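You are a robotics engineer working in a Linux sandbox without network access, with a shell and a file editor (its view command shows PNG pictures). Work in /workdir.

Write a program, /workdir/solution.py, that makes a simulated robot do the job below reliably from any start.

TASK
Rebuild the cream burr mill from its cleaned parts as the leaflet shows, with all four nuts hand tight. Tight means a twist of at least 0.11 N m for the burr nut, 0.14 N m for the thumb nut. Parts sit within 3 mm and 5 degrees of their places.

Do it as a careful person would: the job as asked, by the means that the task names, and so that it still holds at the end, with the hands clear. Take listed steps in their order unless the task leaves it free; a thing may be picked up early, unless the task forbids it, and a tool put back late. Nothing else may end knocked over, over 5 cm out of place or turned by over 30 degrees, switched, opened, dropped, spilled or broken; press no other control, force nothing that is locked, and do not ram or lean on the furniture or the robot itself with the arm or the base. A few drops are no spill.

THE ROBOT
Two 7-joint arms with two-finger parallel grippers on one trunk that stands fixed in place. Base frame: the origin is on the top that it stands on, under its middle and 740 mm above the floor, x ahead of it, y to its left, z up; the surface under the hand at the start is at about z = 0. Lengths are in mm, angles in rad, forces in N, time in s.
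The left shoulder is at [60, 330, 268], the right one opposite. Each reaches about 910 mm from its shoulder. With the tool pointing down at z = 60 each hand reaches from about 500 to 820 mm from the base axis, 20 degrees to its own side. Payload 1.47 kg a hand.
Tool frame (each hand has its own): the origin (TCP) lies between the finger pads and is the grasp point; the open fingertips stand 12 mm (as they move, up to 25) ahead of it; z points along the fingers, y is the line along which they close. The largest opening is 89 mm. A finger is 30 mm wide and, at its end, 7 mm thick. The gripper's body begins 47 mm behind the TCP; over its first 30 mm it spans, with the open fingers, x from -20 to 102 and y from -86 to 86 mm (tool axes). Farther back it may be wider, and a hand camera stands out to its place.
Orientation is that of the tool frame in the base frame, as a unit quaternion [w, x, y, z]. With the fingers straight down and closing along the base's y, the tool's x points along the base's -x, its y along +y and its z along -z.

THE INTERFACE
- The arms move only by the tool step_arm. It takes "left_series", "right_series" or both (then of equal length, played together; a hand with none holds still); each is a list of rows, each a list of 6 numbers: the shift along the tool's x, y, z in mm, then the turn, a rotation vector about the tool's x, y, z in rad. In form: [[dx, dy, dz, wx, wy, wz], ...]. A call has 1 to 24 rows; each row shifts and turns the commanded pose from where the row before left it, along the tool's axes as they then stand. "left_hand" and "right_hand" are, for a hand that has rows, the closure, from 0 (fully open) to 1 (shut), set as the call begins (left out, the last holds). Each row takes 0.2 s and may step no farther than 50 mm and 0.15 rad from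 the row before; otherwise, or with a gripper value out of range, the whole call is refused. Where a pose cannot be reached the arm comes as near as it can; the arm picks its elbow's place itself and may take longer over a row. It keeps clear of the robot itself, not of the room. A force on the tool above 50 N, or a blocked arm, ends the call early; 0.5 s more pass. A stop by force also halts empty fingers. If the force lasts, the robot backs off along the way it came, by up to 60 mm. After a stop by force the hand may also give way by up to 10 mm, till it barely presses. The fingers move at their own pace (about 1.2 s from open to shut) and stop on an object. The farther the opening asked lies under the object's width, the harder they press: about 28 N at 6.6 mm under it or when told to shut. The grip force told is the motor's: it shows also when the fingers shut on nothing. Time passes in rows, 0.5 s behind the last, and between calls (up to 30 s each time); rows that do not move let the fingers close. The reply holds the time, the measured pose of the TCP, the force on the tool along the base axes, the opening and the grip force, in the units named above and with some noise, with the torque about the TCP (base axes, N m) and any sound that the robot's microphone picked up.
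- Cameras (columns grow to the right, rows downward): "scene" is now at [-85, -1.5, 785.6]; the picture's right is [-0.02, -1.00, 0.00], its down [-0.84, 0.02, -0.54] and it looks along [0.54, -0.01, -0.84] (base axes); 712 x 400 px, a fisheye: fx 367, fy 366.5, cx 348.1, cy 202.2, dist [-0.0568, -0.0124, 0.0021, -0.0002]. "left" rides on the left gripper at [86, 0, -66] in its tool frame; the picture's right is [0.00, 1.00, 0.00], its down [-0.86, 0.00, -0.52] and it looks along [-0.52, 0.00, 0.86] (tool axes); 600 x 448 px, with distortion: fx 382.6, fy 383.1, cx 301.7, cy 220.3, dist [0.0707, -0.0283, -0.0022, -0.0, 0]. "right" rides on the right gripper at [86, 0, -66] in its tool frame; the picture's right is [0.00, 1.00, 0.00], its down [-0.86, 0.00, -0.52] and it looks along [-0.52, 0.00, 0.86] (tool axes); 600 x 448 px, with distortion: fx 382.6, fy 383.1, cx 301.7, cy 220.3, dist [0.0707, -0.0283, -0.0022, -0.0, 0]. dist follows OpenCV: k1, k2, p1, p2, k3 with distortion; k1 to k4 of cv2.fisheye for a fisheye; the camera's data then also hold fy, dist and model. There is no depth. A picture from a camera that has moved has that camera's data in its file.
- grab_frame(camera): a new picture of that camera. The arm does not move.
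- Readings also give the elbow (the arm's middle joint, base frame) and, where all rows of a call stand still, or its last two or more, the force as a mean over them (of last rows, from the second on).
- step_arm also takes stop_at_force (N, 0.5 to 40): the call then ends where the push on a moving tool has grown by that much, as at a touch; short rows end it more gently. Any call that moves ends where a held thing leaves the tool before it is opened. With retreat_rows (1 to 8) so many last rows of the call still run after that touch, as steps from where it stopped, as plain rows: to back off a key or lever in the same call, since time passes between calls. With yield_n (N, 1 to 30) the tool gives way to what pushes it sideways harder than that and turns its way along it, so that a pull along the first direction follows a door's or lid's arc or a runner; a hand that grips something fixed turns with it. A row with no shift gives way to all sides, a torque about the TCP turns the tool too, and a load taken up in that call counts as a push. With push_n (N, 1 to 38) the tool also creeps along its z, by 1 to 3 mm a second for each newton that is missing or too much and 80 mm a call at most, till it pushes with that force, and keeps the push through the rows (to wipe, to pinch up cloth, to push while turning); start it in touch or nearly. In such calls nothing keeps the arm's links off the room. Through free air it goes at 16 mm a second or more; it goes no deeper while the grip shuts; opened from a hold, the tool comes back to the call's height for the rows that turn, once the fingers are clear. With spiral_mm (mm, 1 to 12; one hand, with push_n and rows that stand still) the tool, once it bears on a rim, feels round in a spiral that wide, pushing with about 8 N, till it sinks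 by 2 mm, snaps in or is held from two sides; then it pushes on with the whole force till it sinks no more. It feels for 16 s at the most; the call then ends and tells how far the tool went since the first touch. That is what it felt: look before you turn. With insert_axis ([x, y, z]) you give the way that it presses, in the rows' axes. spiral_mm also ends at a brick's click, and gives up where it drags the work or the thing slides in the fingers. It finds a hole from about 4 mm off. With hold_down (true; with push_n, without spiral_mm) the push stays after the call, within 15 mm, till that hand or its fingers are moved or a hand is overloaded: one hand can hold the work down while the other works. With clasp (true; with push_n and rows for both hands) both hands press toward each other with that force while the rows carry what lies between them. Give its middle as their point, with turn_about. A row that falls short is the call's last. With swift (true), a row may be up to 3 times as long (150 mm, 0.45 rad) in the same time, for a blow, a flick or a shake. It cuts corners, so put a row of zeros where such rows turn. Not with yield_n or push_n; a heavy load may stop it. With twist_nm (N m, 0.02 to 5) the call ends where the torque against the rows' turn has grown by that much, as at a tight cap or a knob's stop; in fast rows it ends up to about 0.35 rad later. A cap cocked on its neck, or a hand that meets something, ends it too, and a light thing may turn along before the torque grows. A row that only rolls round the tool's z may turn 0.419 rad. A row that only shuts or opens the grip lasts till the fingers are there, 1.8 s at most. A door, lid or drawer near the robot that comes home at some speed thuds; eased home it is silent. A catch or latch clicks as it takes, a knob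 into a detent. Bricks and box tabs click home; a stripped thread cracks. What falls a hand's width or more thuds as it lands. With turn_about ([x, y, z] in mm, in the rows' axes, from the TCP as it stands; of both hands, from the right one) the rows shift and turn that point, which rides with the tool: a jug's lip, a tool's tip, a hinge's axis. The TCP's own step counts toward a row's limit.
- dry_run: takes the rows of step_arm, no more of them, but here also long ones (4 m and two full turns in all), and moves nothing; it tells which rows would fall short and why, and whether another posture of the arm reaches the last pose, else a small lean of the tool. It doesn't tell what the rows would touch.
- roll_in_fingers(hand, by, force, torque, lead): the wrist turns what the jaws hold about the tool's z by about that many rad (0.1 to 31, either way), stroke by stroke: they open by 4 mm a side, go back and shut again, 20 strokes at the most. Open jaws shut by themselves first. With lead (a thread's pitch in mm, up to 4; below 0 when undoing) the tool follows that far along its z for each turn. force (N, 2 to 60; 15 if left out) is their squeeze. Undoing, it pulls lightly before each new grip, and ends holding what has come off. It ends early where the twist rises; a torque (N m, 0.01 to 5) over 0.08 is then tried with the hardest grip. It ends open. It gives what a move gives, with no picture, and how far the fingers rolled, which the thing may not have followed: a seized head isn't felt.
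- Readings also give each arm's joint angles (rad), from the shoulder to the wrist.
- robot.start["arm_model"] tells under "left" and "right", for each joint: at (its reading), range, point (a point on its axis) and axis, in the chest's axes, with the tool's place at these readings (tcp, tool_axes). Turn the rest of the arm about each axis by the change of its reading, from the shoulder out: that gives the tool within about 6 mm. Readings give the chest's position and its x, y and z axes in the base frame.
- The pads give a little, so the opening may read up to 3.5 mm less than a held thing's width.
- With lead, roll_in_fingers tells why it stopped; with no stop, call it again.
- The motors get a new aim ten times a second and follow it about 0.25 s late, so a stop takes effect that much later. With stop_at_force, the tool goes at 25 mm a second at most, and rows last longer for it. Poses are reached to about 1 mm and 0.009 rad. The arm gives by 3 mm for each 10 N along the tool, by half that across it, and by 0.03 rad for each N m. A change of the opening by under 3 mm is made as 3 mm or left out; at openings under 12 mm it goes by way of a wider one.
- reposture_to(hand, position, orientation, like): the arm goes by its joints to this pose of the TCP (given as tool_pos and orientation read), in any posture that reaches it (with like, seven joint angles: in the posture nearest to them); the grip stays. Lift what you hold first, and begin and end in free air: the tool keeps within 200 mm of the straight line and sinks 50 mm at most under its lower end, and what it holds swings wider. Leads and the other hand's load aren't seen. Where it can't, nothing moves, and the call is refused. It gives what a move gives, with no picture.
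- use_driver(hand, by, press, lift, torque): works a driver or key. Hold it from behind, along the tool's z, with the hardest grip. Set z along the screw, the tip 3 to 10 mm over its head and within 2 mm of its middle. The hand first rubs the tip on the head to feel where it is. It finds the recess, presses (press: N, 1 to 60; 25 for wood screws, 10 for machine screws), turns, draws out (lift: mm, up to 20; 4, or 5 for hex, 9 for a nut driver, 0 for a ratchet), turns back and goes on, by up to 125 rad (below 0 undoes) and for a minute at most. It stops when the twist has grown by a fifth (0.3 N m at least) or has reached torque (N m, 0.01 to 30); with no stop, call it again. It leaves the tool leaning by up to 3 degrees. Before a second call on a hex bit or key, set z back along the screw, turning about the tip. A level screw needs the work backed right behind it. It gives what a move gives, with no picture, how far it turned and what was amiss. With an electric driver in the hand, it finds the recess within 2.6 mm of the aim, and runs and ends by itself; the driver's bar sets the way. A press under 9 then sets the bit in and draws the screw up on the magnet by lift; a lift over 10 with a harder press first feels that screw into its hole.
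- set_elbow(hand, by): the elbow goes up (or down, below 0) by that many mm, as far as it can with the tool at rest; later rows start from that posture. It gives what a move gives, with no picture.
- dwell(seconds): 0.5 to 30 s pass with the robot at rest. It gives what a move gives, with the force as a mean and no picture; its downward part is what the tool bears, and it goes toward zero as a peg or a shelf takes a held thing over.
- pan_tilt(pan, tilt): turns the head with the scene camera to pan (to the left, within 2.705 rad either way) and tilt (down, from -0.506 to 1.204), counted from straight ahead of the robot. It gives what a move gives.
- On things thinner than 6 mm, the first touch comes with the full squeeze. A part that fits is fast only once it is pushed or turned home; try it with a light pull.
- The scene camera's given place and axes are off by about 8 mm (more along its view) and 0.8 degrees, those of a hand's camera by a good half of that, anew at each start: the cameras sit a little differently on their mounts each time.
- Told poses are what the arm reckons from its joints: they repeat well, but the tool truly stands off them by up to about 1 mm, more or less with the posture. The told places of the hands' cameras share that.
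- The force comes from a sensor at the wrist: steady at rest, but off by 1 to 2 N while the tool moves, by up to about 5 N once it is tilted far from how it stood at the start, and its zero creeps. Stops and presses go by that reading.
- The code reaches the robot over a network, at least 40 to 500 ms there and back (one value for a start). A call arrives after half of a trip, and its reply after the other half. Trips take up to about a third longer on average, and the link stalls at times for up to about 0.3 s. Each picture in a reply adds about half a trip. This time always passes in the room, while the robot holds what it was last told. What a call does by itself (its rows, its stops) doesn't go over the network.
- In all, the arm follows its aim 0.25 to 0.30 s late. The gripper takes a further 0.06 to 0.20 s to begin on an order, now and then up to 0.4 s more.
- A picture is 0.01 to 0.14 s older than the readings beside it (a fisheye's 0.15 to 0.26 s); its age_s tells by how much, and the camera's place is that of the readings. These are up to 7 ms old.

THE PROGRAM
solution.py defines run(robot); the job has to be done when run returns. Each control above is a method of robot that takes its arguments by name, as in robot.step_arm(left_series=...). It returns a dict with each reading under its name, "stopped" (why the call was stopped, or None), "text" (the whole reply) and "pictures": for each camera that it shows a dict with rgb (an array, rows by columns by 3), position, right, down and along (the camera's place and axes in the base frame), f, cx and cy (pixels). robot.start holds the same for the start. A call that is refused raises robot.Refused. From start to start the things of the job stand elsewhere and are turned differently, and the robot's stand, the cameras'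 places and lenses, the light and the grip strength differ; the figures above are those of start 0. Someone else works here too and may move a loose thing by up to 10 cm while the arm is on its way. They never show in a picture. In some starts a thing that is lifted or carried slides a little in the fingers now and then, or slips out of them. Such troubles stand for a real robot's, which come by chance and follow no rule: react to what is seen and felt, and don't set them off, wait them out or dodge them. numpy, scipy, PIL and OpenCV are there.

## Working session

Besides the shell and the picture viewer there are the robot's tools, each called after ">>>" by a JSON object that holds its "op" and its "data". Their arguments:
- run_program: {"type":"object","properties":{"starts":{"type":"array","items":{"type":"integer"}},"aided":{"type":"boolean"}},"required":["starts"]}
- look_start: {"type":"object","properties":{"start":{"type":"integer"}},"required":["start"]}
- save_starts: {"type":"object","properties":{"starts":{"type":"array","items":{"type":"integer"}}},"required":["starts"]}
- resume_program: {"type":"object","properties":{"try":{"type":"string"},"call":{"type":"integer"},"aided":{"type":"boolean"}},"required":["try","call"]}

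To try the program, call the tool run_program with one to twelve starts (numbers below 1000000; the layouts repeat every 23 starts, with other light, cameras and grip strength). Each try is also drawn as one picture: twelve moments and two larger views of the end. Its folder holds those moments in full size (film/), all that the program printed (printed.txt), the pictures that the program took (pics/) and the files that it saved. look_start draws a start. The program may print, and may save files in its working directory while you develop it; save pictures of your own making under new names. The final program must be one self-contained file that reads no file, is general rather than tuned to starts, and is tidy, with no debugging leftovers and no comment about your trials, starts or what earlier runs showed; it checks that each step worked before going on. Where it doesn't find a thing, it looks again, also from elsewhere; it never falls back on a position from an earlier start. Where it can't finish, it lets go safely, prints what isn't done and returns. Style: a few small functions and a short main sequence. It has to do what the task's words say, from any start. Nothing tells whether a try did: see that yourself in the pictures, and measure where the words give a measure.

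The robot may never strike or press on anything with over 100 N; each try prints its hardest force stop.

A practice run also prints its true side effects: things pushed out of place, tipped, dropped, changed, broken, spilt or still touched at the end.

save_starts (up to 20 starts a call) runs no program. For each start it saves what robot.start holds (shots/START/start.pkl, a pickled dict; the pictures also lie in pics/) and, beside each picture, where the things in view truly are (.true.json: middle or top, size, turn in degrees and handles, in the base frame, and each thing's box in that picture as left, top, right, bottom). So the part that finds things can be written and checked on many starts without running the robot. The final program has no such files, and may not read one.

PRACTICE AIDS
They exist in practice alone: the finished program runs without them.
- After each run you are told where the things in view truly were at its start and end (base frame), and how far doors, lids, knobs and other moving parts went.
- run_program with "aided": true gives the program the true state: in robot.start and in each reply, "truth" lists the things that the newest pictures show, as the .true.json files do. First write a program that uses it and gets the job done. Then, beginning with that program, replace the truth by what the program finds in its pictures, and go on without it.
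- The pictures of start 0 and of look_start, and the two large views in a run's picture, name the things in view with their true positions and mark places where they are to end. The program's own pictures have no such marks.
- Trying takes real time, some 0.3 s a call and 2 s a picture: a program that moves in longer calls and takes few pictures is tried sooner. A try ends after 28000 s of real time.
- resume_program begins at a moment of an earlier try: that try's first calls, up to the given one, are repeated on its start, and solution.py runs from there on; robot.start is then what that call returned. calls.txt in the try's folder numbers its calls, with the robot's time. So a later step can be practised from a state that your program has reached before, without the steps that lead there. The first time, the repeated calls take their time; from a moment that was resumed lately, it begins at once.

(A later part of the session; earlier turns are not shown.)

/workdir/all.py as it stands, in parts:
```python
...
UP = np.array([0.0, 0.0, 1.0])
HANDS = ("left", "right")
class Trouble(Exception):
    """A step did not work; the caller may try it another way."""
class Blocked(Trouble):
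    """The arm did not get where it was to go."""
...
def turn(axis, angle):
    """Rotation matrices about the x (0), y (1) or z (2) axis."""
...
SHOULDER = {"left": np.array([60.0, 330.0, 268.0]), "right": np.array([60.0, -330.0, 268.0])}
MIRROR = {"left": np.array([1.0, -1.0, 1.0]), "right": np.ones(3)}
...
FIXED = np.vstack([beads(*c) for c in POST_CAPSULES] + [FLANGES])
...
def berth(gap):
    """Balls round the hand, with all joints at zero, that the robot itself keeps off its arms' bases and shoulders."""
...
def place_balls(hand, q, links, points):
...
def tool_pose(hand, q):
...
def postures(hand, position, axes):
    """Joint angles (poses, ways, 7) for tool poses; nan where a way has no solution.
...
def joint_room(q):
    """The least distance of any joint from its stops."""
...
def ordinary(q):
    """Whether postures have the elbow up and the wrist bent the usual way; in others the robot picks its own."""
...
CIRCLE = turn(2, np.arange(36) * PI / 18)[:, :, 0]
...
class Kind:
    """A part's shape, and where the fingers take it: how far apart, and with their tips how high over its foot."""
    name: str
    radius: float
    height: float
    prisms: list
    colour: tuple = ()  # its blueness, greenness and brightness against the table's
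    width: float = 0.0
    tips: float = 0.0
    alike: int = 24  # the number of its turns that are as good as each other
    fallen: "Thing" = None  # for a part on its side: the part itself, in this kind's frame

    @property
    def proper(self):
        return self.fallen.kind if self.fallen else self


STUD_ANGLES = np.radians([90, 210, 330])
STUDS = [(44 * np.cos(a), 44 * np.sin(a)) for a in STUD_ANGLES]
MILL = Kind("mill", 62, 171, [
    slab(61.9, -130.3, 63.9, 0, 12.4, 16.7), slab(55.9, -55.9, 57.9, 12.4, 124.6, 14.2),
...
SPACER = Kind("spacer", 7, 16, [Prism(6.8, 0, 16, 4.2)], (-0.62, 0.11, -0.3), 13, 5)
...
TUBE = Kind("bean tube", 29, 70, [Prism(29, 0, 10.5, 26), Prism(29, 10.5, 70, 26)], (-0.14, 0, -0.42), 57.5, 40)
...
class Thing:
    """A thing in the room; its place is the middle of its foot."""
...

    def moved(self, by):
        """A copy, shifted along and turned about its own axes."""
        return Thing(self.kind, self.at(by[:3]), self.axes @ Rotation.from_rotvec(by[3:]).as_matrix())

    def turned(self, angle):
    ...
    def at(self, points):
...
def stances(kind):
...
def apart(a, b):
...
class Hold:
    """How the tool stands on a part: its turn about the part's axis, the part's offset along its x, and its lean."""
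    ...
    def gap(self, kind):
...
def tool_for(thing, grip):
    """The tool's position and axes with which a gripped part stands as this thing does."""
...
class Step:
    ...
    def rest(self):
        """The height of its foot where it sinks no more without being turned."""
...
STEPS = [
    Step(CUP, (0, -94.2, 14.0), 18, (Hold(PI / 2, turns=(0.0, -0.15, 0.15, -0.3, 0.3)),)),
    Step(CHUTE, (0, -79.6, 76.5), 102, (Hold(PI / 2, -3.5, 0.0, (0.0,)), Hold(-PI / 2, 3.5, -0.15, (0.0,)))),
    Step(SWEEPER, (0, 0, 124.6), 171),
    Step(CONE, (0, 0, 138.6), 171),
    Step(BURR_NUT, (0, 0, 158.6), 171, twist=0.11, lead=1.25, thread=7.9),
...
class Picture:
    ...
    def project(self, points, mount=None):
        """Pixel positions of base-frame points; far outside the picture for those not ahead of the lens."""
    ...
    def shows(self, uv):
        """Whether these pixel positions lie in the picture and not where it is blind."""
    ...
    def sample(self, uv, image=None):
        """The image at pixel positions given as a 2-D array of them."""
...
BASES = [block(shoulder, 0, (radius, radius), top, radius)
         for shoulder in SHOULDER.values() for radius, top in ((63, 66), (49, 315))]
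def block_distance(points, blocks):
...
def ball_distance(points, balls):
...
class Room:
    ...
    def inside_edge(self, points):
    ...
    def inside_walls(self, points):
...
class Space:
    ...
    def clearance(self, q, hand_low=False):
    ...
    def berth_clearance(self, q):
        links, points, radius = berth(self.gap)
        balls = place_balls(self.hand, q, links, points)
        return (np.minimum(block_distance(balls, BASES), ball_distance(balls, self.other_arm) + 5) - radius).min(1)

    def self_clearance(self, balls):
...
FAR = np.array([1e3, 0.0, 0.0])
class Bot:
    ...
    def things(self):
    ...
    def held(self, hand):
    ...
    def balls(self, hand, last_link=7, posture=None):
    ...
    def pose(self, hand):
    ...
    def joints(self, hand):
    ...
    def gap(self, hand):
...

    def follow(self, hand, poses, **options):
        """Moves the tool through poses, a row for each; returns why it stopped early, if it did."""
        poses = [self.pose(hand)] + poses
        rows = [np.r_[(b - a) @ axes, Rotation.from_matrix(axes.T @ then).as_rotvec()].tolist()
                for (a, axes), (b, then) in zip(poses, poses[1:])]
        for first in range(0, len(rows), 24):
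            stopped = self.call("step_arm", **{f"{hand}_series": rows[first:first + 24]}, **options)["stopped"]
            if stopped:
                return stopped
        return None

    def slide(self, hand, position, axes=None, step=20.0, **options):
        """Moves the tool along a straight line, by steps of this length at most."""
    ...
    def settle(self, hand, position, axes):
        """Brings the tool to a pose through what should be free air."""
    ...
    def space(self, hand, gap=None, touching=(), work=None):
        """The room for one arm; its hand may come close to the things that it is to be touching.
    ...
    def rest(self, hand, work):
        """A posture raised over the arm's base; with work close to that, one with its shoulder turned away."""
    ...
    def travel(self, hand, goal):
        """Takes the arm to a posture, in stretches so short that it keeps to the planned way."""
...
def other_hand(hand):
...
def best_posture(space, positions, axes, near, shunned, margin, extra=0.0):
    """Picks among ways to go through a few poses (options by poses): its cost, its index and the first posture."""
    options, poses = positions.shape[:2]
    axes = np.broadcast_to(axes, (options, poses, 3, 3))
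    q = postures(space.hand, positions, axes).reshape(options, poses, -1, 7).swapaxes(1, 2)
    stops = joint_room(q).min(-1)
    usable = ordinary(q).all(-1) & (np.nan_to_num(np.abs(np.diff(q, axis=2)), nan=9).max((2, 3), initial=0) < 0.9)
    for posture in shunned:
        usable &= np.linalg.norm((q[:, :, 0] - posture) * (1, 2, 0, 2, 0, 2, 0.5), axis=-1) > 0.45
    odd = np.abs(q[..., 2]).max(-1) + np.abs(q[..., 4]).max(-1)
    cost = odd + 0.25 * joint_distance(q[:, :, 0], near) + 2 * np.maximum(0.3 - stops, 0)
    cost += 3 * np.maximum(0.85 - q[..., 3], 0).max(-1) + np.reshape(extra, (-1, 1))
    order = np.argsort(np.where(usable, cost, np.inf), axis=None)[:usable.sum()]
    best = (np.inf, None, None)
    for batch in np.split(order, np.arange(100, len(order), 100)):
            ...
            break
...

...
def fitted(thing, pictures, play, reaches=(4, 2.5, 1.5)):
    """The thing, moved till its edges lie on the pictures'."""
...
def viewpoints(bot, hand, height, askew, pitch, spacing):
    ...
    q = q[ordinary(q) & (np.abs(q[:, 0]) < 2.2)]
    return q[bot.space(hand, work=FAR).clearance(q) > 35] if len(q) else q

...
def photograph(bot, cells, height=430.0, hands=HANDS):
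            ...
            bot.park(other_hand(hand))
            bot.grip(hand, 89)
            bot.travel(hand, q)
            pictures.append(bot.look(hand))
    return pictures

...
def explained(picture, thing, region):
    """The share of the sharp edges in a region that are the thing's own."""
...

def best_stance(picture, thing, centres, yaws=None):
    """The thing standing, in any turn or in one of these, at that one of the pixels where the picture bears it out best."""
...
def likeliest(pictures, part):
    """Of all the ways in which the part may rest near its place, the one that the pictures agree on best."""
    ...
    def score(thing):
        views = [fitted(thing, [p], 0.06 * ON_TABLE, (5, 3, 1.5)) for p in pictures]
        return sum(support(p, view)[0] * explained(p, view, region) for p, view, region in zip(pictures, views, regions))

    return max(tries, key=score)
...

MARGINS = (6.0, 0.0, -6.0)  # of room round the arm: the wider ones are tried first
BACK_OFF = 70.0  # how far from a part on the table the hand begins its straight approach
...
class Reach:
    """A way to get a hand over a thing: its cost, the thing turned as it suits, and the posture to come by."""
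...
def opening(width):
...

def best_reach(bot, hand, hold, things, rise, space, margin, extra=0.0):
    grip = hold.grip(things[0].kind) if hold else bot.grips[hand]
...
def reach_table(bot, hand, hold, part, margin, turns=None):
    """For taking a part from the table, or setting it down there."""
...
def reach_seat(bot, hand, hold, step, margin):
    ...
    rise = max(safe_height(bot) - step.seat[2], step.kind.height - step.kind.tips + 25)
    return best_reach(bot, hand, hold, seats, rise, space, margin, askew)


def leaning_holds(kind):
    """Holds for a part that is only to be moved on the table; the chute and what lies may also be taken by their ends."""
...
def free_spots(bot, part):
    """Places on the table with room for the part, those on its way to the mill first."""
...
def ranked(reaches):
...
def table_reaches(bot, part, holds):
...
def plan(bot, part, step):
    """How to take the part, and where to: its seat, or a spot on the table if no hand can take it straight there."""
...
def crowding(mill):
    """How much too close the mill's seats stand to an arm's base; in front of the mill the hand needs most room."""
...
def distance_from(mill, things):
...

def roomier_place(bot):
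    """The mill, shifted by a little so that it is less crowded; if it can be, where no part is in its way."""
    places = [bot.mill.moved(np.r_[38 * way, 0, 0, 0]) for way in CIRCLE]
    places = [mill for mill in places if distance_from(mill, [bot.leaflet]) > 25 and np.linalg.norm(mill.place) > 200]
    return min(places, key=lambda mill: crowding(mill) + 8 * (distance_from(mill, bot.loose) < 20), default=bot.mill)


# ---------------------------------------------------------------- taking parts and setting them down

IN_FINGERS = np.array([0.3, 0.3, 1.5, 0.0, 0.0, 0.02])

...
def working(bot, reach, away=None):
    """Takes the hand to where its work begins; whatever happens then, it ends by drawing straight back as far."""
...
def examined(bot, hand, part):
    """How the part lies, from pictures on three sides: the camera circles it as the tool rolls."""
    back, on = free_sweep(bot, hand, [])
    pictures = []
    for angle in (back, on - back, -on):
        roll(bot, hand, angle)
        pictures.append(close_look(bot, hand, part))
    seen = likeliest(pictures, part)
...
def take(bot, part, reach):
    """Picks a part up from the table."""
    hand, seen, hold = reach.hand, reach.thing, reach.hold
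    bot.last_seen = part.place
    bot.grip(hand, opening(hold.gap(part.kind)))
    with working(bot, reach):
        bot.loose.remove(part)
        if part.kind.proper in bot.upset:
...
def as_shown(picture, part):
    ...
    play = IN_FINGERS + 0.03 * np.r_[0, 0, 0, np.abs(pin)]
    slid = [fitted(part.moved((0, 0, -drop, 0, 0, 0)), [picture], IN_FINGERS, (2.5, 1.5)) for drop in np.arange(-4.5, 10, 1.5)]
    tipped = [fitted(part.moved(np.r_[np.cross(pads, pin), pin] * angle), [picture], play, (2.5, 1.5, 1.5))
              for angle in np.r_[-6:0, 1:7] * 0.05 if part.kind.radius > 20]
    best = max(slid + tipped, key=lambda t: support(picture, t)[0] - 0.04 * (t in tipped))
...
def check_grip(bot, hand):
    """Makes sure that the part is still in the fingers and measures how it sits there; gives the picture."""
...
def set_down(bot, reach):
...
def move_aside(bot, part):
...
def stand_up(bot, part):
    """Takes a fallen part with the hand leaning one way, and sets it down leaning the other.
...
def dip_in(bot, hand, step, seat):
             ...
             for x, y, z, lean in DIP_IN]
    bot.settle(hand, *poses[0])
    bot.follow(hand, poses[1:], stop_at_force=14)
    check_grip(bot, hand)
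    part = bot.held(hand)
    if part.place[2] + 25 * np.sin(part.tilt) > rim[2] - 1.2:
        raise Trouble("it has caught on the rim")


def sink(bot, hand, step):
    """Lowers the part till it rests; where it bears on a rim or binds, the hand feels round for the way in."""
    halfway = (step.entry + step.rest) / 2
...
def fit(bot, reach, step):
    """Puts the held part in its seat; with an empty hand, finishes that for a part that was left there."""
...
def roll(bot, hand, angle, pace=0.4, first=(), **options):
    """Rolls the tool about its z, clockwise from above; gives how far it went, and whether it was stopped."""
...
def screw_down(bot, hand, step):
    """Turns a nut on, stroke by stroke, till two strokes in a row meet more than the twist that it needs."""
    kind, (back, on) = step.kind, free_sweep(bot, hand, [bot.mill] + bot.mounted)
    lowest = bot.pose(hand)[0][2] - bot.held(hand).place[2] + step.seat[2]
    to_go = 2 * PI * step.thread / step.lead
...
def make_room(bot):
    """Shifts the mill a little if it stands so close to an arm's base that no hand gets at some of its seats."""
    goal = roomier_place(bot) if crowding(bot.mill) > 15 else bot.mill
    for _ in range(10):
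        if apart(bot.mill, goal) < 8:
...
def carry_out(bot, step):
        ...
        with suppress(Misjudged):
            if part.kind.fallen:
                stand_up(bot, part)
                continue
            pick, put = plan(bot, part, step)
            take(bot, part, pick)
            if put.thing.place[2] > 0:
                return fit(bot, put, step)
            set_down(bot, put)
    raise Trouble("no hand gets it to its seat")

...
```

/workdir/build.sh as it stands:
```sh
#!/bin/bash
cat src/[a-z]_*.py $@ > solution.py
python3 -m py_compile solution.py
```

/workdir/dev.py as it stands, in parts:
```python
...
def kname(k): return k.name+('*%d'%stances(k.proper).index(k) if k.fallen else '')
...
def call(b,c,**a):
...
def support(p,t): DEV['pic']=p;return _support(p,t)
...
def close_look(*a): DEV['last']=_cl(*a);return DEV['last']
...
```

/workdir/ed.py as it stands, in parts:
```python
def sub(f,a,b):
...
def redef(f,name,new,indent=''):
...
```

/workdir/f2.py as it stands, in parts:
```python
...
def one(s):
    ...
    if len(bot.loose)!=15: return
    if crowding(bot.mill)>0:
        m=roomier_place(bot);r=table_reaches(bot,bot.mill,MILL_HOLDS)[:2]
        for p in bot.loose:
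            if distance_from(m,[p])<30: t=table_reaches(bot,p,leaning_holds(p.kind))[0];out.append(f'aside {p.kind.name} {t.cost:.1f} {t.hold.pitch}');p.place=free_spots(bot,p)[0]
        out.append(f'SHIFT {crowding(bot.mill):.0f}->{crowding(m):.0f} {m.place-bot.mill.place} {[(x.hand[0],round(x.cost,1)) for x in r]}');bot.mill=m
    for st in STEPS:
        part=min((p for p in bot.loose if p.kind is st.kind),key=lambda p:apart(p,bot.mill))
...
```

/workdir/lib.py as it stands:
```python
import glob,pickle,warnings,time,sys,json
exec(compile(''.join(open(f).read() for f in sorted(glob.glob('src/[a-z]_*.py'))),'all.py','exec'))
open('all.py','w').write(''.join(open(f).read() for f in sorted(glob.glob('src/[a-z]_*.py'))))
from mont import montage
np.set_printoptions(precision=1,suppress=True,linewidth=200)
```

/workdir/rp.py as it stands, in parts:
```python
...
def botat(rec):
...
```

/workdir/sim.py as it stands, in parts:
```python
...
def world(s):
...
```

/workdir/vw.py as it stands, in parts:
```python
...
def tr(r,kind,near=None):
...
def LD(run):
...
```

```bash
cd /workdir; cat > ed11.py <<'EOF'
from ed import *
# margins: only the berth may be cut into
sub('e','''        return (np.minimum(block_distance(balls, BASES), ball_distance(balls, self.other_arm) + 5) - radius).min(1)
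''','''        clear = (np.minimum(block_distance(balls, BASES), ball_distance(balls, self.other_arm) + 5) - radius).min(1)
        return np.maximum(clear, 3 + clear / 2)  # to cut into it a little only makes the arm fall short
''')
sub('j','MARGINS = (6.0, 0.0, -6.0)','MARGINS = (6.0, 3.0, 0.0)')
# nut postures leave room for strokes
redef('j','best_reach','''
def best_reach(bot, hand, hold, things, rise, space, margin, extra=0.0, rolls=()):
    """The best of these things to come down on; there the tool must also have room to roll by these angles."""
    grip = hold.grip(things[0].kind) if hold else bot.grips[hand]
    positions, axes = (np.array(x) for x in zip(*(tool_for(thing, grip) for thing in things)))
    back = -BACK_OFF * axes[:, :, 2] if rise is None else rise * UP
    line = np.stack([positions + back, positions + back / 2] + [positions] * (1 + len(rolls)), 1)
    axes = axes[:, None] @ turn(2, np.r_[0, 0, 0, rolls])
    failed = [q for q in bot.shunned[hand] if np.linalg.norm((tool_pose(hand, q)[0] - things[0].place)[:2]) < 100]
    cost, k, posture = best_posture(space, line, axes, bot.joints(hand), failed, margin + 5 * len(failed), extra)
    return Reach(cost) if k is None else Reach(cost, hand, hold, things[k], posture)
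''')
sub('j','''    return best_reach(bot, hand, hold, seats, rise, space, margin, askew)
''','''    strokes = (0.3, 0.6, -0.2, -0.6) if step.twist else ()
    return best_reach(bot, hand, hold, seats, rise, space, margin, askew, strokes)
''')
sub('f','''    axes = np.broadcast_to(axes, (options, poses, 3, 3))
''','')
redef('k','free_sweep','''
def free_sweep(bot, hand, touching, margins):
    """How far the tool may roll back and on from where it stands, with the first margin that leaves a good stroke."""
    q = bot.joints(hand) + np.outer(np.arange(-24, 25) * 0.1 * MIRROR[hand][1], np.eye(7)[6])
    clear = bot.space(hand, bot.gap(hand) + 8, touching).clearance(q, hand_low=True)
    for margin in margins:
        free = (joint_room(q) > 0.04) & (np.abs(q[:, 6]) < 2.9) & (clear > margin)
        back, on = -0.1 * np.argmin(np.r_[free[23::-1], 0]), 0.1 * np.argmin(np.r_[free[25:], 0])
        if on - back > 1.1:
            break
    return max(back, min(on - 2.4, -1.2)), min(on, max(back + 2.4, 1.2))
''')
sub('k','free_sweep(bot, hand, [bot.mill] + bot.mounted)','free_sweep(bot, hand, [bot.mill] + bot.mounted, (12, *MARGINS, -3))')
sub('k','''    lowest = bot.pose(hand)[0][2] - bot.held''','''    if on - back < 0.5:
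        raise Blocked("there is no room to turn it")
    lowest = bot.pose(hand)[0][2] - bot.held''')
sub('k','''    back, on = free_sweep(bot, hand, [])
    pictures = []
    for angle in (back, on - back, -on):
        roll(bot, hand, angle)
''','''    back, on = free_sweep(bot, hand, [], (15,))
    pictures = []
    for angle in (back, on - back, -on):
        if roll(bot, hand, angle, stop_at_force=10)[1]:
            raise Blocked("the hand met something")
''')
# fingers open only once there
sub('k','''    bot.last_seen = part.place
    bot.grip(hand, opening(hold.gap(part.kind)))
    with working(bot, reach):
''','''    bot.last_seen, wide = part.place, opening(hold.gap(part.kind))
    bot.grip(hand, min(bot.gap(hand), wide))
    with working(bot, reach):
        bot.grip(hand, wide)
''')
sub('h','''            bot.grip(hand, 89)
            bot.travel(hand, q)
''','''            bot.travel(hand, q)
            bot.grip(hand, 89)
''')
sub('h','bot.space(hand, work=FAR)','bot.space(hand, 89, work=FAR)')
# slid further
sub('k','''    slid = [fitted(part.moved((0, 0, -drop, 0, 0, 0)), [picture], IN_FINGERS, (2.5, 1.5)) for drop in np.arange(-4.5, 10, 1.5)]
''','''    slid = [fitted(part.moved((0, 0, -drop, 0, 0, 0)), [picture], IN_FINGERS, (2.5, 1.5))
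            for drop in np.arange(-4.5, max(part.kind.height - part.kind.tips, 10), 1.5)]
''')
# push fits that bind
sub('k','''    bot.settle(hand, *poses[0])
    bot.follow(hand, poses[1:], stop_at_force=14)
    check_grip(bot, hand)
    part = bot.held(hand)
    if part.place[2] + 25 * np.sin(part.tilt) > rim[2] - 1.2:
        raise Trouble("it has caught on the rim")
''','''    bot.settle(hand, *poses[0])
    alone = bot.weight(hand)
    bot.follow(hand, poses[1:], stop_at_force=14)
    check_grip(bot, hand)
    part = bot.held(hand)
    if part.place[2] + 25 * np.sin(part.tilt) > rim[2] - 1.2:
        bot.slide(hand, bot.pose(hand)[0] + 6 * UP, step=2)
        if not step.press or bot.weight(hand) < alone + 0.75:  # a push fit that lifts its guide has taken hold
            raise Trouble("it has caught on the rim")
''')
sub('f','''    def follow(self, hand''','''    def weight(self, hand):
        return -self.call("dwell", seconds=0.6)[f"{hand}_ft_force"][2]

    def follow(self, hand''')
# tube's band
sub('c','''    def moved(self, by):
        """A copy, shifted along''','''    @property
    def proper(self):
        """The part itself, also if this is one of its fallen stances."""
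        itself = self.kind.fallen
        return Thing(itself.kind, self.at(itself.place), self.axes @ itself.axes) if itself else self

    def moved(self, by):
        """A copy, shifted along''')
sub('i','''def best_stance(''','''def band_match(picture, part):
    """The tube's ends differ only by the black band at its foot: how much brighter the other one shows."""
    if part.kind is not TUBE:
        return 1.0
    foot, top = (picture.sample(picture.project(part.at(27.5 * CIRCLE + z * UP))[None], picture.soft).mean() for z in (4, 66))
    return np.clip((top + 8) / (foot + 8), 0.6, 1.6)


def best_stance(''')
sub('i','''        return sum(support(p, view)[0] * explained(p, view, region) for p, view, region in zip(pictures, views, regions))
''','''        return sum(support(p, view)[0] * explained(p, view, region) * band_match(p, view.proper)
                   for p, view, region in zip(pictures, views, regions))
''')
EOF
python3 ed11.py && ./build.sh dev.py; cat q26.py | head -30; cat > q34.py <<'EOF'
from vw import *
P=LD('042_start3');out=[]
for ns,pl in (((745,747,749),(286.6,441.3,0)),((753,755,757),(286.6,441.3,0)),((1209,1211,1213),(354,-75,0))):
    part=Thing(TUBE,np.array(pl,float));R=[r for r in P if r['n'] in ns];pics=[close_look(botat(r)[0],r['cam'],part) for r in R]
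    x=likeliest(pics,part);print(ns,kname(x.kind),x.place,[round(band_match(p,x.proper),2) for p in pics],tr(R[0],TUBE)['tilt'])
EOF
python3 q34.py
```

```text
import pickle,numpy as np,collections
out=sum((pickle.load(open(f'/tmp/exam2_{i}.pkl','rb')) for i in (0,1)),[])
for nm,f in (('sup',lambda x:np.mean(x[4])),('sup*expl',lambda x:np.mean(np.multiply(x[4],x[5]))),('sup*expl^2',lambda x:np.mean(np.multiply(x[4],np.square(x[5]))))):
    M=collections.defaultdict(list)
    for run,n,name,tilt,T in out:
        ok=lambda x:abs(x[1]-tilt)<16 or name=='spacer' and abs(x[1]+tilt-180)<5
        good=[x for x in T if ok(x)];bad=[x for x in T if not ok(x)]
        if not good: continue
        g=max(good,key=f);flip=[x for x in good if name!='spacer' and 20<tilt<160 and abs((x[2]-g[2]+np.pi)%(2*np.pi)-np.pi)>1]
        M[name,int(round(tilt/15)*15)].append((f(g)/max(map(f,bad)),f(g)/max(map(f,flip)) if flip else 9))
    print(nm,' '.join('%s%d(%d):%.2f/%.2f'%(k[0][:5],k[1],len(v),*np.min(v,0)) for k,v in sorted(M.items())).replace('/9.00',''))Traceback (most recent call last):
  File "/workdir/q34.py", line 5, in <module>
    x=likeliest(pics,part);print(ns,kname(x.kind),x.place,[round(band_match(p,x.proper),2) for p in pics],tr(R[0],TUBE)['tilt'])
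                                                                                                          ~~~~~~~~~~~~~^^^^^^^^
TypeError: 'NoneType' object is not subscriptable
```

```bash
cd /workdir; python3 f2.py 2>&1 | sort -n
```

```text
0 rrllllrrrllrrrl <sweep pick clear 5 berth 5> sweep:l p0.3 c2.0 cone :l p-0.3 c0.9 stopp:r p0.55 c1.0 12s
1 llllllllrrlrrlr <chute pick clear 2 berth 2> chute:r p0.55X c2.7 sweep:r p0.55 c1.5 space:r p0.3 c0.7 space:r p0.55 c0.7 12s
2 lllllrlrrrrrlrr space:r p0.55 c1.6 ring :l p-0.3 c0.5 7s
3 rrlllrrrrrrrrll space:r p0.3 c1.3 8s
4 lllllllrlrrrrlr sweep:l p0.3 c1.7 6s
5 rrrrlllrlllrlrl aside sweeper wheel 0.7 0.0 aside thumb nut 0.5 0.3 SHIFT 52->14 [37.2 -7.9  0. ] [('r', np.float64(0.2)), ('r', np.float64(0.2))] cone :r p0.55 c1.6 [burr  2.0+1.3] space:l p0.0 c0.3 thumb:l p0.0 c0.3 14s
6 rlllrllrrrrlrlr dosin:l p0.55 c0.6 [chute 2.4+0.9] burr :l p0.3 c0.4 8s
7 lrlllrrrrlllrll thumb:l p0.3 c0.8 8s
8 lrrrr!rllrlllrl cone :r p-0.3 c0.8 !!spacer thumb:l p-1.0 c2.5 16s
9 rllrrrrllrrllrr aside sweeper wheel 1.0 0.0 aside cone burr 0.5 0.0 SHIFT 38->-0 [37.9 -2.7  0. ] [('r', np.float64(0.8)), ('r', np.float64(1.4))] space:l p0.0 c0.3 space:l p0.0 c0.3 thumb:l p0.0 c0.2 12s
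10 rrlllrrrrrrrlll  6s
11 lllllllrllrrrrr chute:l p0.0 c1.1 cone :r p0.55 c1.9 burr :r p-0.55 c2.0 burr :r p0.3 c0.9 9s
12 llrlrrllrlllllr stopp:l p0.55 c0.7 8s
13 lllrlrrrrrrrlrr space:l p0.3 c1.3 ring :r p0.3 c0.6 8s
14 lllllrlrlrrrllr chute:r p0.3X c1.6 ring :r p0.55 c0.4 7s
15 lllllrrrllrrlrl chute:l p0.3 c0.9 burr :l p0.55 c1.2 8s
16 rlrrlrrrrrllrrl sweep:l p0.55 c0.7 space:l p0.55 c0.8 bean :l p0.3 c0.8 10s
17 lrllrllllllllll  7s
18 lllllllrllrrrlr cone :l p0.55 c2.0 space:r p0.55 c0.9 10s
19 rllllllllllrlll stopp:l p0.55 c0.8 7s
20 rrrllrrrrllrrrr thumb:r p0.55 c1.3 bean :l p0.55 c1.3 stopp:l p0.3 c0.9 11s
21 lllrlllrlllllll  5s
22 llllllrlllrllll aside burr carrier 0.3 0.0 aside ring burr 0.2 0.0 SHIFT 12->-26 [13.  35.7  0. ] [('l', np.float64(0.3)), ('l', np.float64(0.6))] thumb:l p-0.3 c0.6 9s
```

```bash
cd /workdir; sed -i 's/,tr(R\[0\],TUBE)\[.tilt.\])/)/' q34.py; python3 q34.py; cat > q35.py <<'EOF'
from sim import *
bot=world(8);m0=bot.mill
print(m0.place,np.degrees(m0.yaw),crowding(m0),[(p.kind.name,p.place[:2],round(distance_from(m0,[p]))) for p in bot.loose if distance_from(m0,[p])<130])
parts=[p for p in bot.loose if p.place[0]<200 and p.place[1]>300]
def best(part):
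    for mg in (25,20,16,13,10,8,6,3,0):
        r=ranked(reach_table(bot,h,hold,part,mg) for h in HANDS for hold in leaning_holds(part.kind))
        if r: return mg,[(x.hand[0],x.hold.pitch,round(x.cost,1),round(np.degrees(x.thing.yaw))) for x in r[:3]]
for p in parts: print(p.kind.name,p.place,best(p))
for a in (-90,-60,-30,0,30):
    bot.mill=replace(m0,place=m0.place+30*turn(2,np.radians(a))[:,0]);print(a,round(crowding(bot.mill)),[best(p) for p in parts])
bot.mill=replace(m0,place=m0.place+(300,-300,0));print('none',[best(p) for p in parts])
EOF
python3 q35.py
```

```text
(745, 747, 749) bean tube*2 [287.  441.6   0. ] [np.float32(1.6), np.float32(1.6), np.float32(1.6)]
(753, 755, 757) bean tube*2 [286.8 441.5   0. ] [np.float32(1.6), np.float32(1.6), np.float32(1.6)]
(1209, 1211, 1213) bean tube [354.1 -74.6   0. ] [np.float32(1.31), np.float32(1.38), np.float32(1.43)]
[243.  274.1   0. ] 46.0 -3.4949292316801746 [('chute', array([157., 180.]), 39), ('sweeper wheel', array([420., 137.]), 68), ('burr carrier', array([467.6, 375.8]), 114), ('bean tube', array([191., 110.]), 63), ('thumb nut', array([411., 319.]), 76), ('spacer', array([264.,  47.]), 96), ('spacer', array([146., 356.]), 56), ('thumb nut', array([175., 404.]), 64)]
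spacer [146. 356.   0.] None
thumb nut [175. 404.   0.] (10, [('l', -1.0, np.float64(2.7), 16)])
-90 -11 [(0, [('l', 0.55, np.float64(2.0), -169)]), (13, [('l', -1.0, np.float64(2.8), 1)])]
-60 -24 [(0, [('l', 0.55, np.float64(2.0), -169)]), (13, [('l', -1.0, np.float64(2.8), 1)])]
-30 -32 [(0, [('l', 0.55, np.float64(2.0), -169)]), (10, [('r', -0.3, np.float64(2.7), -29), ('l', 0.55, np.float64(2.5), 166), ('l', -0.55, np.float64(2.5), -14)])]
0 -33 [(0, [('l', 0.55, np.float64(2.1), -154)]), (10, [('r', -0.3, np.float64(2.7), -29), ('l', -1.0, np.float64(2.7), 16)])]
30 -28 [(0, [('l', 0.55, np.float64(2.2), -154)]), (6, [('l', -1.0, np.float64(2.9), 31)])]
none [(3, [('l', -1.0, np.float64(3.0), -4)]), (16, [('r', -0.55, np.float64(2.3), -29), ('r', 0.55, np.float64(2.3), 151), ('l', -0.55, np.float64(2.8), -29)])]
```

```bash
cd /workdir; cat > q36.py <<'EOF'
from sim import *
bot=world(8);m0=bot.mill
part=[p for p in bot.loose if p.place[0]<200 and p.place[1]>300 and p.kind is SPACER][0]
def terms(sp,q):
    links,points,radius=sp.shape;balls=place_balls(sp.hand,q,links,points);k=links>=2;out=balls[:,k];r=radius[k];L=links[k]
    l,pts,rr=berth(sp.gap);B=place_balls(sp.hand,q,l,pts)
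    return dict(wall=(sp.room.inside_walls(out)-r).min(1),oth=(ball_distance(out,sp.other_arm)-5-r).min(1),fix=(ball_distance(out,FIXED)-r).min(1),blk=(block_distance(out,sp.blocks)-r).min(1),
      wr=(np.where(np.isin(L,(5,6)),block_distance(out,BASES)-20,1e3)-r).min(1),edge=(np.where(L>2,np.maximum(sp.room.inside_edge(out)+90,out[...,2]-300),1e3)-r).min(1),unk=(np.where((L==2)|(L==7),1e3,out[...,2]-45)-r).min(1),self=sp.self_clearance(balls),berth=(block_distance(B,BASES)-rr).min(1),bo=(ball_distance(B,sp.other_arm)+5-rr).min(1))
def scan(tag,off=8,gap=31):
  print(tag);res=[]
  for h in HANDS:
    sp=bot.space(h,gap,[part],part.place)
    for pitch in (0.15,0.3,0.45,0.55,0.7,0.85,1.0,1.15,-0.3,-0.55,-0.7,-0.85,-1.0,-1.15):
        g=Hold(0,off*np.sign(pitch),pitch,tips=1.5).grip(SPACER);A=np.arange(72)*5
        P,X=(np.array(x) for x in zip(*(tool_for(part.turned(a),g) for a in np.radians(A))))
        Q=postures(h,P,X);ok=ordinary(Q)
        if not ok.any(): continue
        q=Q[ok];a=np.nonzero(ok)[0];T=terms(sp,q);c=np.min(list(T.values()),0);i=c.argmax()
        res.append((c[i],f"{h} {pitch} yaw{A[a[i]]} {c[i]:.0f} "+str({k:round(v[i]) for k,v in T.items() if v[i]<c[i]+8})+str(q[i])))
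  for r in sorted(res)[::-1][:7]: print('  ',r[1])
scan('as is')
bot.mill=replace(m0,place=m0.place+30*turn(2,np.radians(-40))[:,0]);scan('shifted');scan('shifted, offset 12, gap 25',12,25)
bot.loose=[p for p in bot.loose if p is part or apart(p,part)>100];scan('shifted, no nut');scan('shifted, no nut, offset 12, gap 25',12,25)
bot.mill=replace(m0,place=m0.place+(300,-300,0));scan('no mill')
EOF
python3 q36.py
```

```text
as is
   left -1.0 yaw125 -0 {'blk': 2, 'berth': 0}[-1.2  0.3  0.5  2.7  0.   1.2 -3. ]
   left -0.7 yaw115 -1 {'blk': 1, 'berth': -1}[ 0.3 -0.2 -0.8  2.9 -0.1  1.  -3. ]
   left 1.0 yaw300 -1 {'blk': -1, 'berth': -1}[ 0.2  0.3 -0.7  2.7  0.3  1.3 -0.1]
   left 0.85 yaw295 -2 {'blk': 0, 'berth': -2}[-0.4  0.1 -0.1  2.8  0.1  1.1  0. ]
   left 0.7 yaw290 -3 {'blk': -2, 'berth': -3}[ 0.3 -0.2 -0.8  2.9 -0.1  1.   0.2]
   left -1.15 yaw130 -3 {'blk': -3, 'unk': 4, 'berth': 0}[-1.4  0.5  0.6  2.6 -0.1  1.3 -2.9]
   left 0.55 yaw285 -6 {'blk': -6, 'berth': -5}[-1.  -0.4  0.7  3.1  0.4  1.  -0.2]
shifted
   left -0.7 yaw100 4 {'blk': 6, 'berth': 4}[ 0.5 -0.2 -0.9  2.9 -0.1  1.  -3. ]
   left 0.85 yaw285 1 {'blk': 2, 'berth': 1}[-0.8  0.1  0.4  2.8  0.   1.1  0. ]
   left 0.7 yaw275 1 {'blk': 4, 'berth': 1}[-1.  -0.2  0.7  2.9  0.1  1.  -0.1]
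   left -1.0 yaw125 -0 {'blk': 2, 'berth': 0}[-1.2  0.3  0.5  2.7  0.   1.2 -3. ]
   left 1.0 yaw300 -1 {'blk': -1, 'berth': -1}[ 0.2  0.3 -0.7  2.7  0.3  1.3 -0.1]
   left 0.55 yaw275 -2 {'berth': -2}[-0.9 -0.4  0.7  3.1  0.3  1.  -0.3]
   left -1.15 yaw130 -3 {'blk': -3, 'unk': 4, 'berth': 0}[-1.4  0.5  0.6  2.6 -0.1  1.3 -2.9]
shifted, offset 12, gap 25
   left -0.7 yaw100 1 {'blk': 9, 'berth': 1}[ 0.4 -0.2 -0.8  2.9 -0.2  1.  -3. ]
   left 0.85 yaw275 1 {'blk': 4, 'berth': 1}[ 0.6  0.1 -0.8  2.8  0.1  1.1 -0.1]
   left -1.0 yaw120 -0 {'blk': 0, 'berth': 0}[-1.2  0.3  0.5  2.7 -0.   1.2 -3. ]
   left 1.0 yaw275 -0 {'blk': 0, 'berth': 4}[ 0.7  0.4 -0.9  2.7  0.3  1.3 -0.3]
   left 0.7 yaw275 -2 {'blk': 4, 'berth': -2}[-0.9 -0.2  0.7  2.9  0.1  1.  -0.1]
   left -1.15 yaw135 -3 {'blk': -3, 'unk': 4, 'berth': -3}[-1.2  0.4  0.4  2.6  0.1  1.3 -3. ]
   left 1.15 yaw270 -5 {'blk': -5}[-1.   0.6  0.7  2.5 -0.3  1.4  0.3]
shifted, no nut
   left -1.0 yaw100 9 {'blk': 12, 'berth': 9}[-1.3  0.4  0.9  2.7 -0.3  1.3 -2.9]
   left 1.0 yaw280 6 {'blk': 12, 'berth': 6}[-1.3  0.4  0.9  2.7 -0.3  1.3  0.3]
   left 1.15 yaw285 4 {'unk': 4, 'berth': 7}[-0.4  0.4 -0.   2.6  0.   1.3  0. ]
   left -1.15 yaw115 4 {'blk': 11, 'unk': 4, 'berth': 6}[-1.   0.4  0.4  2.6 -0.1  1.3 -3. ]
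   left -0.7 yaw100 4 {'berth': 4}[ 0.5 -0.2 -0.9  2.9 -0.1  1.  -3. ]
   left 0.85 yaw275 3 {'blk': 3, 'berth': 4}[-0.9  0.1  0.6  2.8 -0.1  1.1  0. ]
   left 0.7 yaw275 1 {'blk': 4, 'berth': 1}[-1.  -0.2  0.7  2.9  0.1  1.  -0.1]
shifted, no nut, offset 12, gap 25
   left -1.0 yaw100 7 {'blk': 12, 'berth': 7}[-1.3  0.4  0.9  2.7 -0.3  1.3 -2.9]
   left 1.15 yaw285 4 {'unk': 4, 'berth': 5}[-0.4  0.4 -0.   2.6  0.   1.3  0. ]
   left -1.15 yaw115 4 {'unk': 4, 'berth': 4}[-1.   0.4  0.4  2.6 -0.1  1.3 -3. ]
   left 1.0 yaw275 3 {'blk': 3, 'berth': 4}[-1.2  0.4  0.8  2.7 -0.3  1.3  0.2]
   left -0.7 yaw100 1 {'berth': 1}[ 0.4 -0.2 -0.8  2.9 -0.2  1.  -3. ]
   left 0.85 yaw275 1 {'blk': 4, 'berth': 1}[ 0.6  0.1 -0.8  2.8  0.1  1.1 -0.1]
   left 0.7 yaw275 -2 {'blk': 4, 'berth': -2}[-0.9 -0.2  0.7  2.9  0.1  1.  -0.1]
no mill
   left -1.0 yaw95 10 {'berth': 10}[ 0.6  0.4 -0.8  2.7  0.3  1.3  2.9]
   left 1.0 yaw275 7 {'berth': 7}[ 0.6  0.4 -0.8  2.7  0.3  1.3 -0.3]
   left 1.15 yaw265 4 {'unk': 4, 'berth': 6}[-0.1  0.4 -0.   2.6 -0.   1.3 -0. ]
   left -1.15 yaw80 4 {'unk': 4, 'berth': 7}[ 0.3  0.4 -0.3  2.6  0.   1.3  3. ]
   left 0.85 yaw275 4 {'berth': 4}[ 0.5  0.1 -0.8  2.8  0.1  1.1 -0.1]
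   left -0.7 yaw100 4 {'berth': 4}[ 0.5 -0.2 -0.9  2.9 -0.1  1.  -3. ]
   left 0.7 yaw275 1 {'berth': 1}[-1.  -0.2  0.7  2.9  0.1  1.  -0.1]
```

```bash
cd /workdir; sed -e "s/for h in HANDS:/for h in ['right']:/; s/\[:7\]/[:4]/" q36.py > q37.py; python3 q37.py; python3 - <<'EOF'
from sim import *
bot=world(8);print(bot.leaflet.place,np.degrees(bot.leaflet.yaw),bot.room.middle,bot.room.half,bot.room.yaw,bot.room.low,bot.room.high,bot.rest('left',np.array([146,356,0.])),np.degrees(bot.mill.yaw))
print([(p.kind.name,p.place[:2]) for p in bot.loose])
EOF
ls runs/042_start8 | head; ls shots/8 2>/dev/null
```

```text
as is
   right 0.3 yaw275 -9 {'berth': -9, 'bo': -4}[ 1.2  1.4  0.8  0.5 -0.5  1.5  1.2]
   right 0.45 yaw260 -18 {'blk': -18}[1.3 1.2 0.  0.7 0.4 1.4 1.2]
   right -0.3 yaw50 -21 {'blk': -21, 'berth': -21, 'bo': -16}[ 1.4  1.  -0.1  1.2  0.4  0.9 -1.5]
   right -0.55 yaw80 -22 {'oth': -19, 'blk': -22, 'berth': -21}[ 1.3  1.4 -0.1  0.4  0.7  1.5 -2. ]
shifted
   right 0.55 yaw260 -7 {'blk': -1, 'berth': -7}[ 1.1  1.5  0.9  0.5 -0.3  1.5  1.3]
   right 0.3 yaw275 -9 {'berth': -9, 'bo': -4}[ 1.2  1.4  0.8  0.5 -0.5  1.5  1.2]
   right 0.45 yaw260 -9 {'berth': -9}[ 1.   1.3  0.8  0.7 -0.4  1.3  1.4]
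   right -0.7 yaw75 -18 {'blk': -18}[ 1.1  1.4  0.4  0.5  0.3  1.4 -1.9]
shifted, offset 12, gap 25
   right 0.55 yaw260 -10 {'berth': -10}[ 1.1  1.4  0.8  0.5 -0.3  1.4  1.4]
   right 0.45 yaw265 -11 {'berth': -11}[ 1.1  1.5  0.9  0.5 -0.4  1.5  1.3]
   right 0.3 yaw275 -12 {'berth': -12, 'bo': -7}[ 1.2  1.4  0.7  0.6 -0.4  1.4  1.2]
   right -0.7 yaw75 -15 {'blk': -15}[ 1.2  1.4 -0.   0.5  0.7  1.5 -2. ]
shifted, no nut
   right 0.55 yaw260 -7 {'blk': -1, 'berth': -7}[ 1.1  1.5  0.9  0.5 -0.3  1.5  1.3]
   right 0.3 yaw275 -9 {'berth': -9, 'bo': -4}[ 1.2  1.4  0.8  0.5 -0.5  1.5  1.2]
   right 0.45 yaw260 -9 {'berth': -9}[ 1.   1.3  0.8  0.7 -0.4  1.3  1.4]
   right -0.7 yaw75 -18 {'blk': -18}[ 1.1  1.4  0.4  0.5  0.3  1.4 -1.9]
shifted, no nut, offset 12, gap 25
   right 0.55 yaw260 -10 {'berth': -10}[ 1.1  1.4  0.8  0.5 -0.3  1.4  1.4]
   right 0.45 yaw265 -11 {'berth': -11}[ 1.1  1.5  0.9  0.5 -0.4  1.5  1.3]
   right 0.3 yaw275 -12 {'berth': -12, 'bo': -7}[ 1.2  1.4  0.7  0.6 -0.4  1.4  1.2]
   right -0.7 yaw75 -15 {'blk': -15}[ 1.2  1.4 -0.   0.5  0.7  1.5 -2. ]
no mill
   right -1.15 yaw65 1 {'unk': 4, 'berth': 1}[ 1.   1.5  0.3  0.6  0.8  1.5 -2. ]
   right -1.0 yaw65 -1 {'berth': -1}[ 0.8  1.4  0.8  0.8  0.2  1.3 -1.9]
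   right -0.85 yaw70 -1 {'berth': -1}[ 0.9  1.5  0.9  0.7 -0.1  1.3 -1.8]
   right -0.7 yaw75 -1 {'oth': 1, 'berth': -1, 'bo': 6}[ 1.   1.4  0.7  0.6 -0.   1.4 -1.8]
[209. 642.   0.] 48.00000000000001 [262.5 272.5   0. ] [668.2 431.3] 0.7853981633974483 [-784.2 -831.3] [658.2 421.3] [ 1.  -0.5  0.   1.1  0.   0.6  0. ] 46.0
[('dosing cup', array([531., 230.])), ('chute', array([157., 180.])), ('sweeper wheel', array([420., 137.])), ('cone burr', array([-38., 151.])), ('burr carrier', array([467.6, 375.8])), ('ring burr', array([582., 412.])), ('spacer', array([576., 538.])), ('bean tube', array([191., 110.])), ('stopper', array([  72., -144.])), ('burr nut', array([146., -92.])), ('thumb nut', array([448., 525.])), ('thumb nut', array([411., 319.])), ('spacer', array([264.,  47.])), ('spacer', array([146., 356.])), ('thumb nut', array([175., 404.]))]
calls.txt
ev.txt
film
film.png
log.txt
pics
pics.pkl
printed.txt
solution.py
states.pkl
pics
start.pkl
```

```bash
cd /workdir; cat > ed12.py <<'EOF'
from ed import *
redef('j','crowding','''
def hemmed_in(bot, part):
    return not any(reach_table(bot, hand, hold, part, MARGINS[0]).hand for hold in leaning_holds(part.kind) for hand in HANDS)


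def in_the_way(bot, part):
    """A neighbour that has to go first, if no hand gets at the part with room to spare."""
    near = sorted((other for other in bot.loose if 0 < apart(other, part) < 80 + other.kind.radius), key=lambda t: apart(t, part))
    return near and hemmed_in(bot, part) and next((other for other in near if not hemmed_in(bot, other)), None)


def crowding(mill, hemmed):
    """How much too close the mill stands to these parts, or a seat to an arm's base; its front needs most room."""
    seats, bases = mill.at([step.seat for step in STEPS]), np.array(list(SHOULDER.values()))
    short = np.where(seats[:, 2] < 100, 175, 150) - cdist(seats[:, :2], bases[:, :2]).min(1)
    return max(short.max(), 100 - distance_from(mill, hemmed))
''')
redef('j','roomier_place','''
def roomier_place(bot):
    """The mill, shifted by a little if it is crowded; if it can be, where no part is in its way."""
    hemmed = [part for part in bot.loose if distance_from(bot.mill, [part]) < 85 and hemmed_in(bot, part)]
    if crowding(bot.mill, hemmed) < 15:
        return bot.mill
    places = [bot.mill.moved(np.r_[38 * way, 0, 0, 0]) for way in CIRCLE]
    places = [mill for mill in places if distance_from(mill, [bot.leaflet]) > 25 and np.linalg.norm(mill.place) > 200]
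    return min(places, key=lambda mill: crowding(mill, hemmed) + 8 * (distance_from(mill, bot.loose) < 20), default=bot.mill)
''')
sub('l','''    """Shifts the mill a little if it stands so close to an arm's base that no hand gets at some of its seats."""
    goal = roomier_place(bot) if crowding(bot.mill) > 15 else bot.mill
''','''    """Shifts the mill a little if it stands so close to an arm's base that no hand gets at a seat or a part."""
    goal = roomier_place(bot)
''')
sub('l','''            if part.kind.fallen:
                stand_up(bot, part)
                continue
            pick, put = plan(bot, part, step)
            take(bot, part, pick)
            if put.thing.place[2] > 0:
                return fit(bot, put, step)
            set_down(bot, put)
''','''            if neighbour := in_the_way(bot, part):
                move_aside(bot, neighbour)
            elif part.kind.fallen:
                stand_up(bot, part)
            else:
                pick, put = plan(bot, part, step)
                take(bot, part, pick)
                if put.thing.place[2] > 0:
                    return fit(bot, put, step)
                set_down(bot, put)
''')
sub('f2.py','''    if crowding(bot.mill)>0:
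        m=roomier_place(bot);r=''','''    m=roomier_place(bot)
    if m is not bot.mill:
        r=''')
sub('f2.py','crowding(bot.mill):.0f}->{crowding(m):.0f}','crowding(bot.mill,[]):.0f}->{crowding(m,[]):.0f}')
sub('f2.py','<30: t=','<20: t=')
sub('f2.py','out.append(f\'SHIFT','out.append(f\'SHIFT')
sub('f2.py',';bot.mill=m\n',';bot.mill=replace(m,place=bot.mill.place+0.8*(m.place-bot.mill.place))\n')
sub('f2.py','''        try:
''','''        while nb:=in_the_way(bot,part): t=table_reaches(bot,nb,leaning_holds(nb.kind))[0];out.append(f'neighbour {nb.kind.name} {t.cost:.1f} {t.hold.pitch}');nb.place=free_spots(bot,nb)[0]
        try:
''')
sub('f2.py','''            if c<6:''','''            if seat and st.twist:
                b2=copy(bot);b2.now=dict(bot.now);b2.now[r.hand+'_joint angles']=q[0];b2.now[r.hand+'_finger_gap']=st.kind.width;o=other_hand(r.hand);b2.now[o+'_joint angles']=bot.rest(o,r.thing.place)
                bk,on=free_sweep(b2,r.hand,[bot.mill]+bot.mounted,(12,*MARGINS,-3))
                if on-bk<2.3: out.append(f'sweep{on-bk:.1f}')
            if c<6:''')
EOF
python3 ed12.py && ./build.sh dev.py && python3 f2.py 2>&1 | sort -n
```

```text
0 rrllllrrrllrrrl <sweep pick clear 5 berth 5> sweep:l p0.3 c2.0 cone :l p-0.3 c0.9 stopp:r p0.55 c1.0 13s
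1 llllllllrrlrrlr <chute pick clear 2 berth 2> chute:r p0.55X c2.7 sweep:r p0.55 c1.5 space:r p0.3 c0.7 space:r p0.55 c0.7 14s
2 lllllrlrrrrrlrr space:r p0.55 c1.6 ring :l p-0.3 c0.5 8s
3 rrlllrrrrrrrrll space:r p0.3 c1.3 9s
4 lllllllrlrrrrlr sweep:l p0.3 c1.7 7s
5 rrrrlllrlllrlrl aside sweeper wheel 0.7 0.0 aside thumb nut 0.5 0.3 SHIFT 52->14 [37.2 -7.9  0. ] [('r', np.float64(0.2)), ('r', np.float64(0.2))] cone :r p0.55 c1.6 [burr  2.0+1.4] space:l p0.0 c0.3 thumb:l p0.0 c0.3 15s
6 rlllrllrrrrlrlr dosin:l p0.55 c0.6 [chute 2.4+0.9] burr :l p0.3 c0.4 9s
7 lrlllrrrrlllrll thumb:l p0.3 c0.8 8s
8 lrrrrrrllrlllrl SHIFT -3->-36 [ 27.3 -26.4   0. ] [('r', np.float64(0.2)), ('r', np.float64(0.2))] cone :r p-0.3 c0.8 neighbour thumb nut 2.1 0.55 space:l p-1.0 c2.9 thumb:l p0.0 c0.3 20s
9 rrrrrrrlrrrllrr aside cone burr 0.5 0.0 SHIFT 38->-0 [37.9 -2.7  0. ] [('r', np.float64(0.8)), ('r', np.float64(1.4))] sweep:l p0.3 c0.9 space:l p0.0 c0.3 space:l p0.0 c0.3 burr :l p0.0 c0.4 thumb:l p0.0 c0.2 14s
10 rrlllrrrrrrrlll  7s
11 lllllllrllrrrrr chute:l p0.0 c1.1 cone :r p0.55 c1.9 burr :r p-0.55 c2.0 burr :r p0.3 c0.9 10s
12 llrlrrllrlllllr stopp:l p0.55 c0.7 8s
13 lllrlrrrrrrrlrr space:l p0.3 c1.3 ring :r p0.3 c0.6 9s
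14 lllllrlrlrrrllr chute:r p0.3X c1.6 ring :r p0.55 c0.4 7s
15 lllllrrrllrrlrl chute:l p0.3 c0.9 burr :l p0.55 c1.2 9s
16 rlrrlrrrrrllrrl sweep:l p0.55 c0.7 space:l p0.55 c0.8 bean :l p0.3 c0.8 10s
17 lrllrllllllllll  8s
18 lllllllrllrrrlr cone :l p0.55 c2.0 space:r p0.55 c0.9 11s
19 rllllllllllrlll stopp:l p0.55 c0.8 7s
20 rrrllrrrrllrrrr thumb:r p0.55 c1.3 bean :l p0.55 c1.3 stopp:l p0.3 c0.9 11s
21 lllrlllrlllllll  5s
22 lllllllllllllll space:r p0.0 c0.3 thumb:l p-0.3 c0.6 sweep1.3 thumb:r p0.0 c0.4 sweep2.1 8s
```

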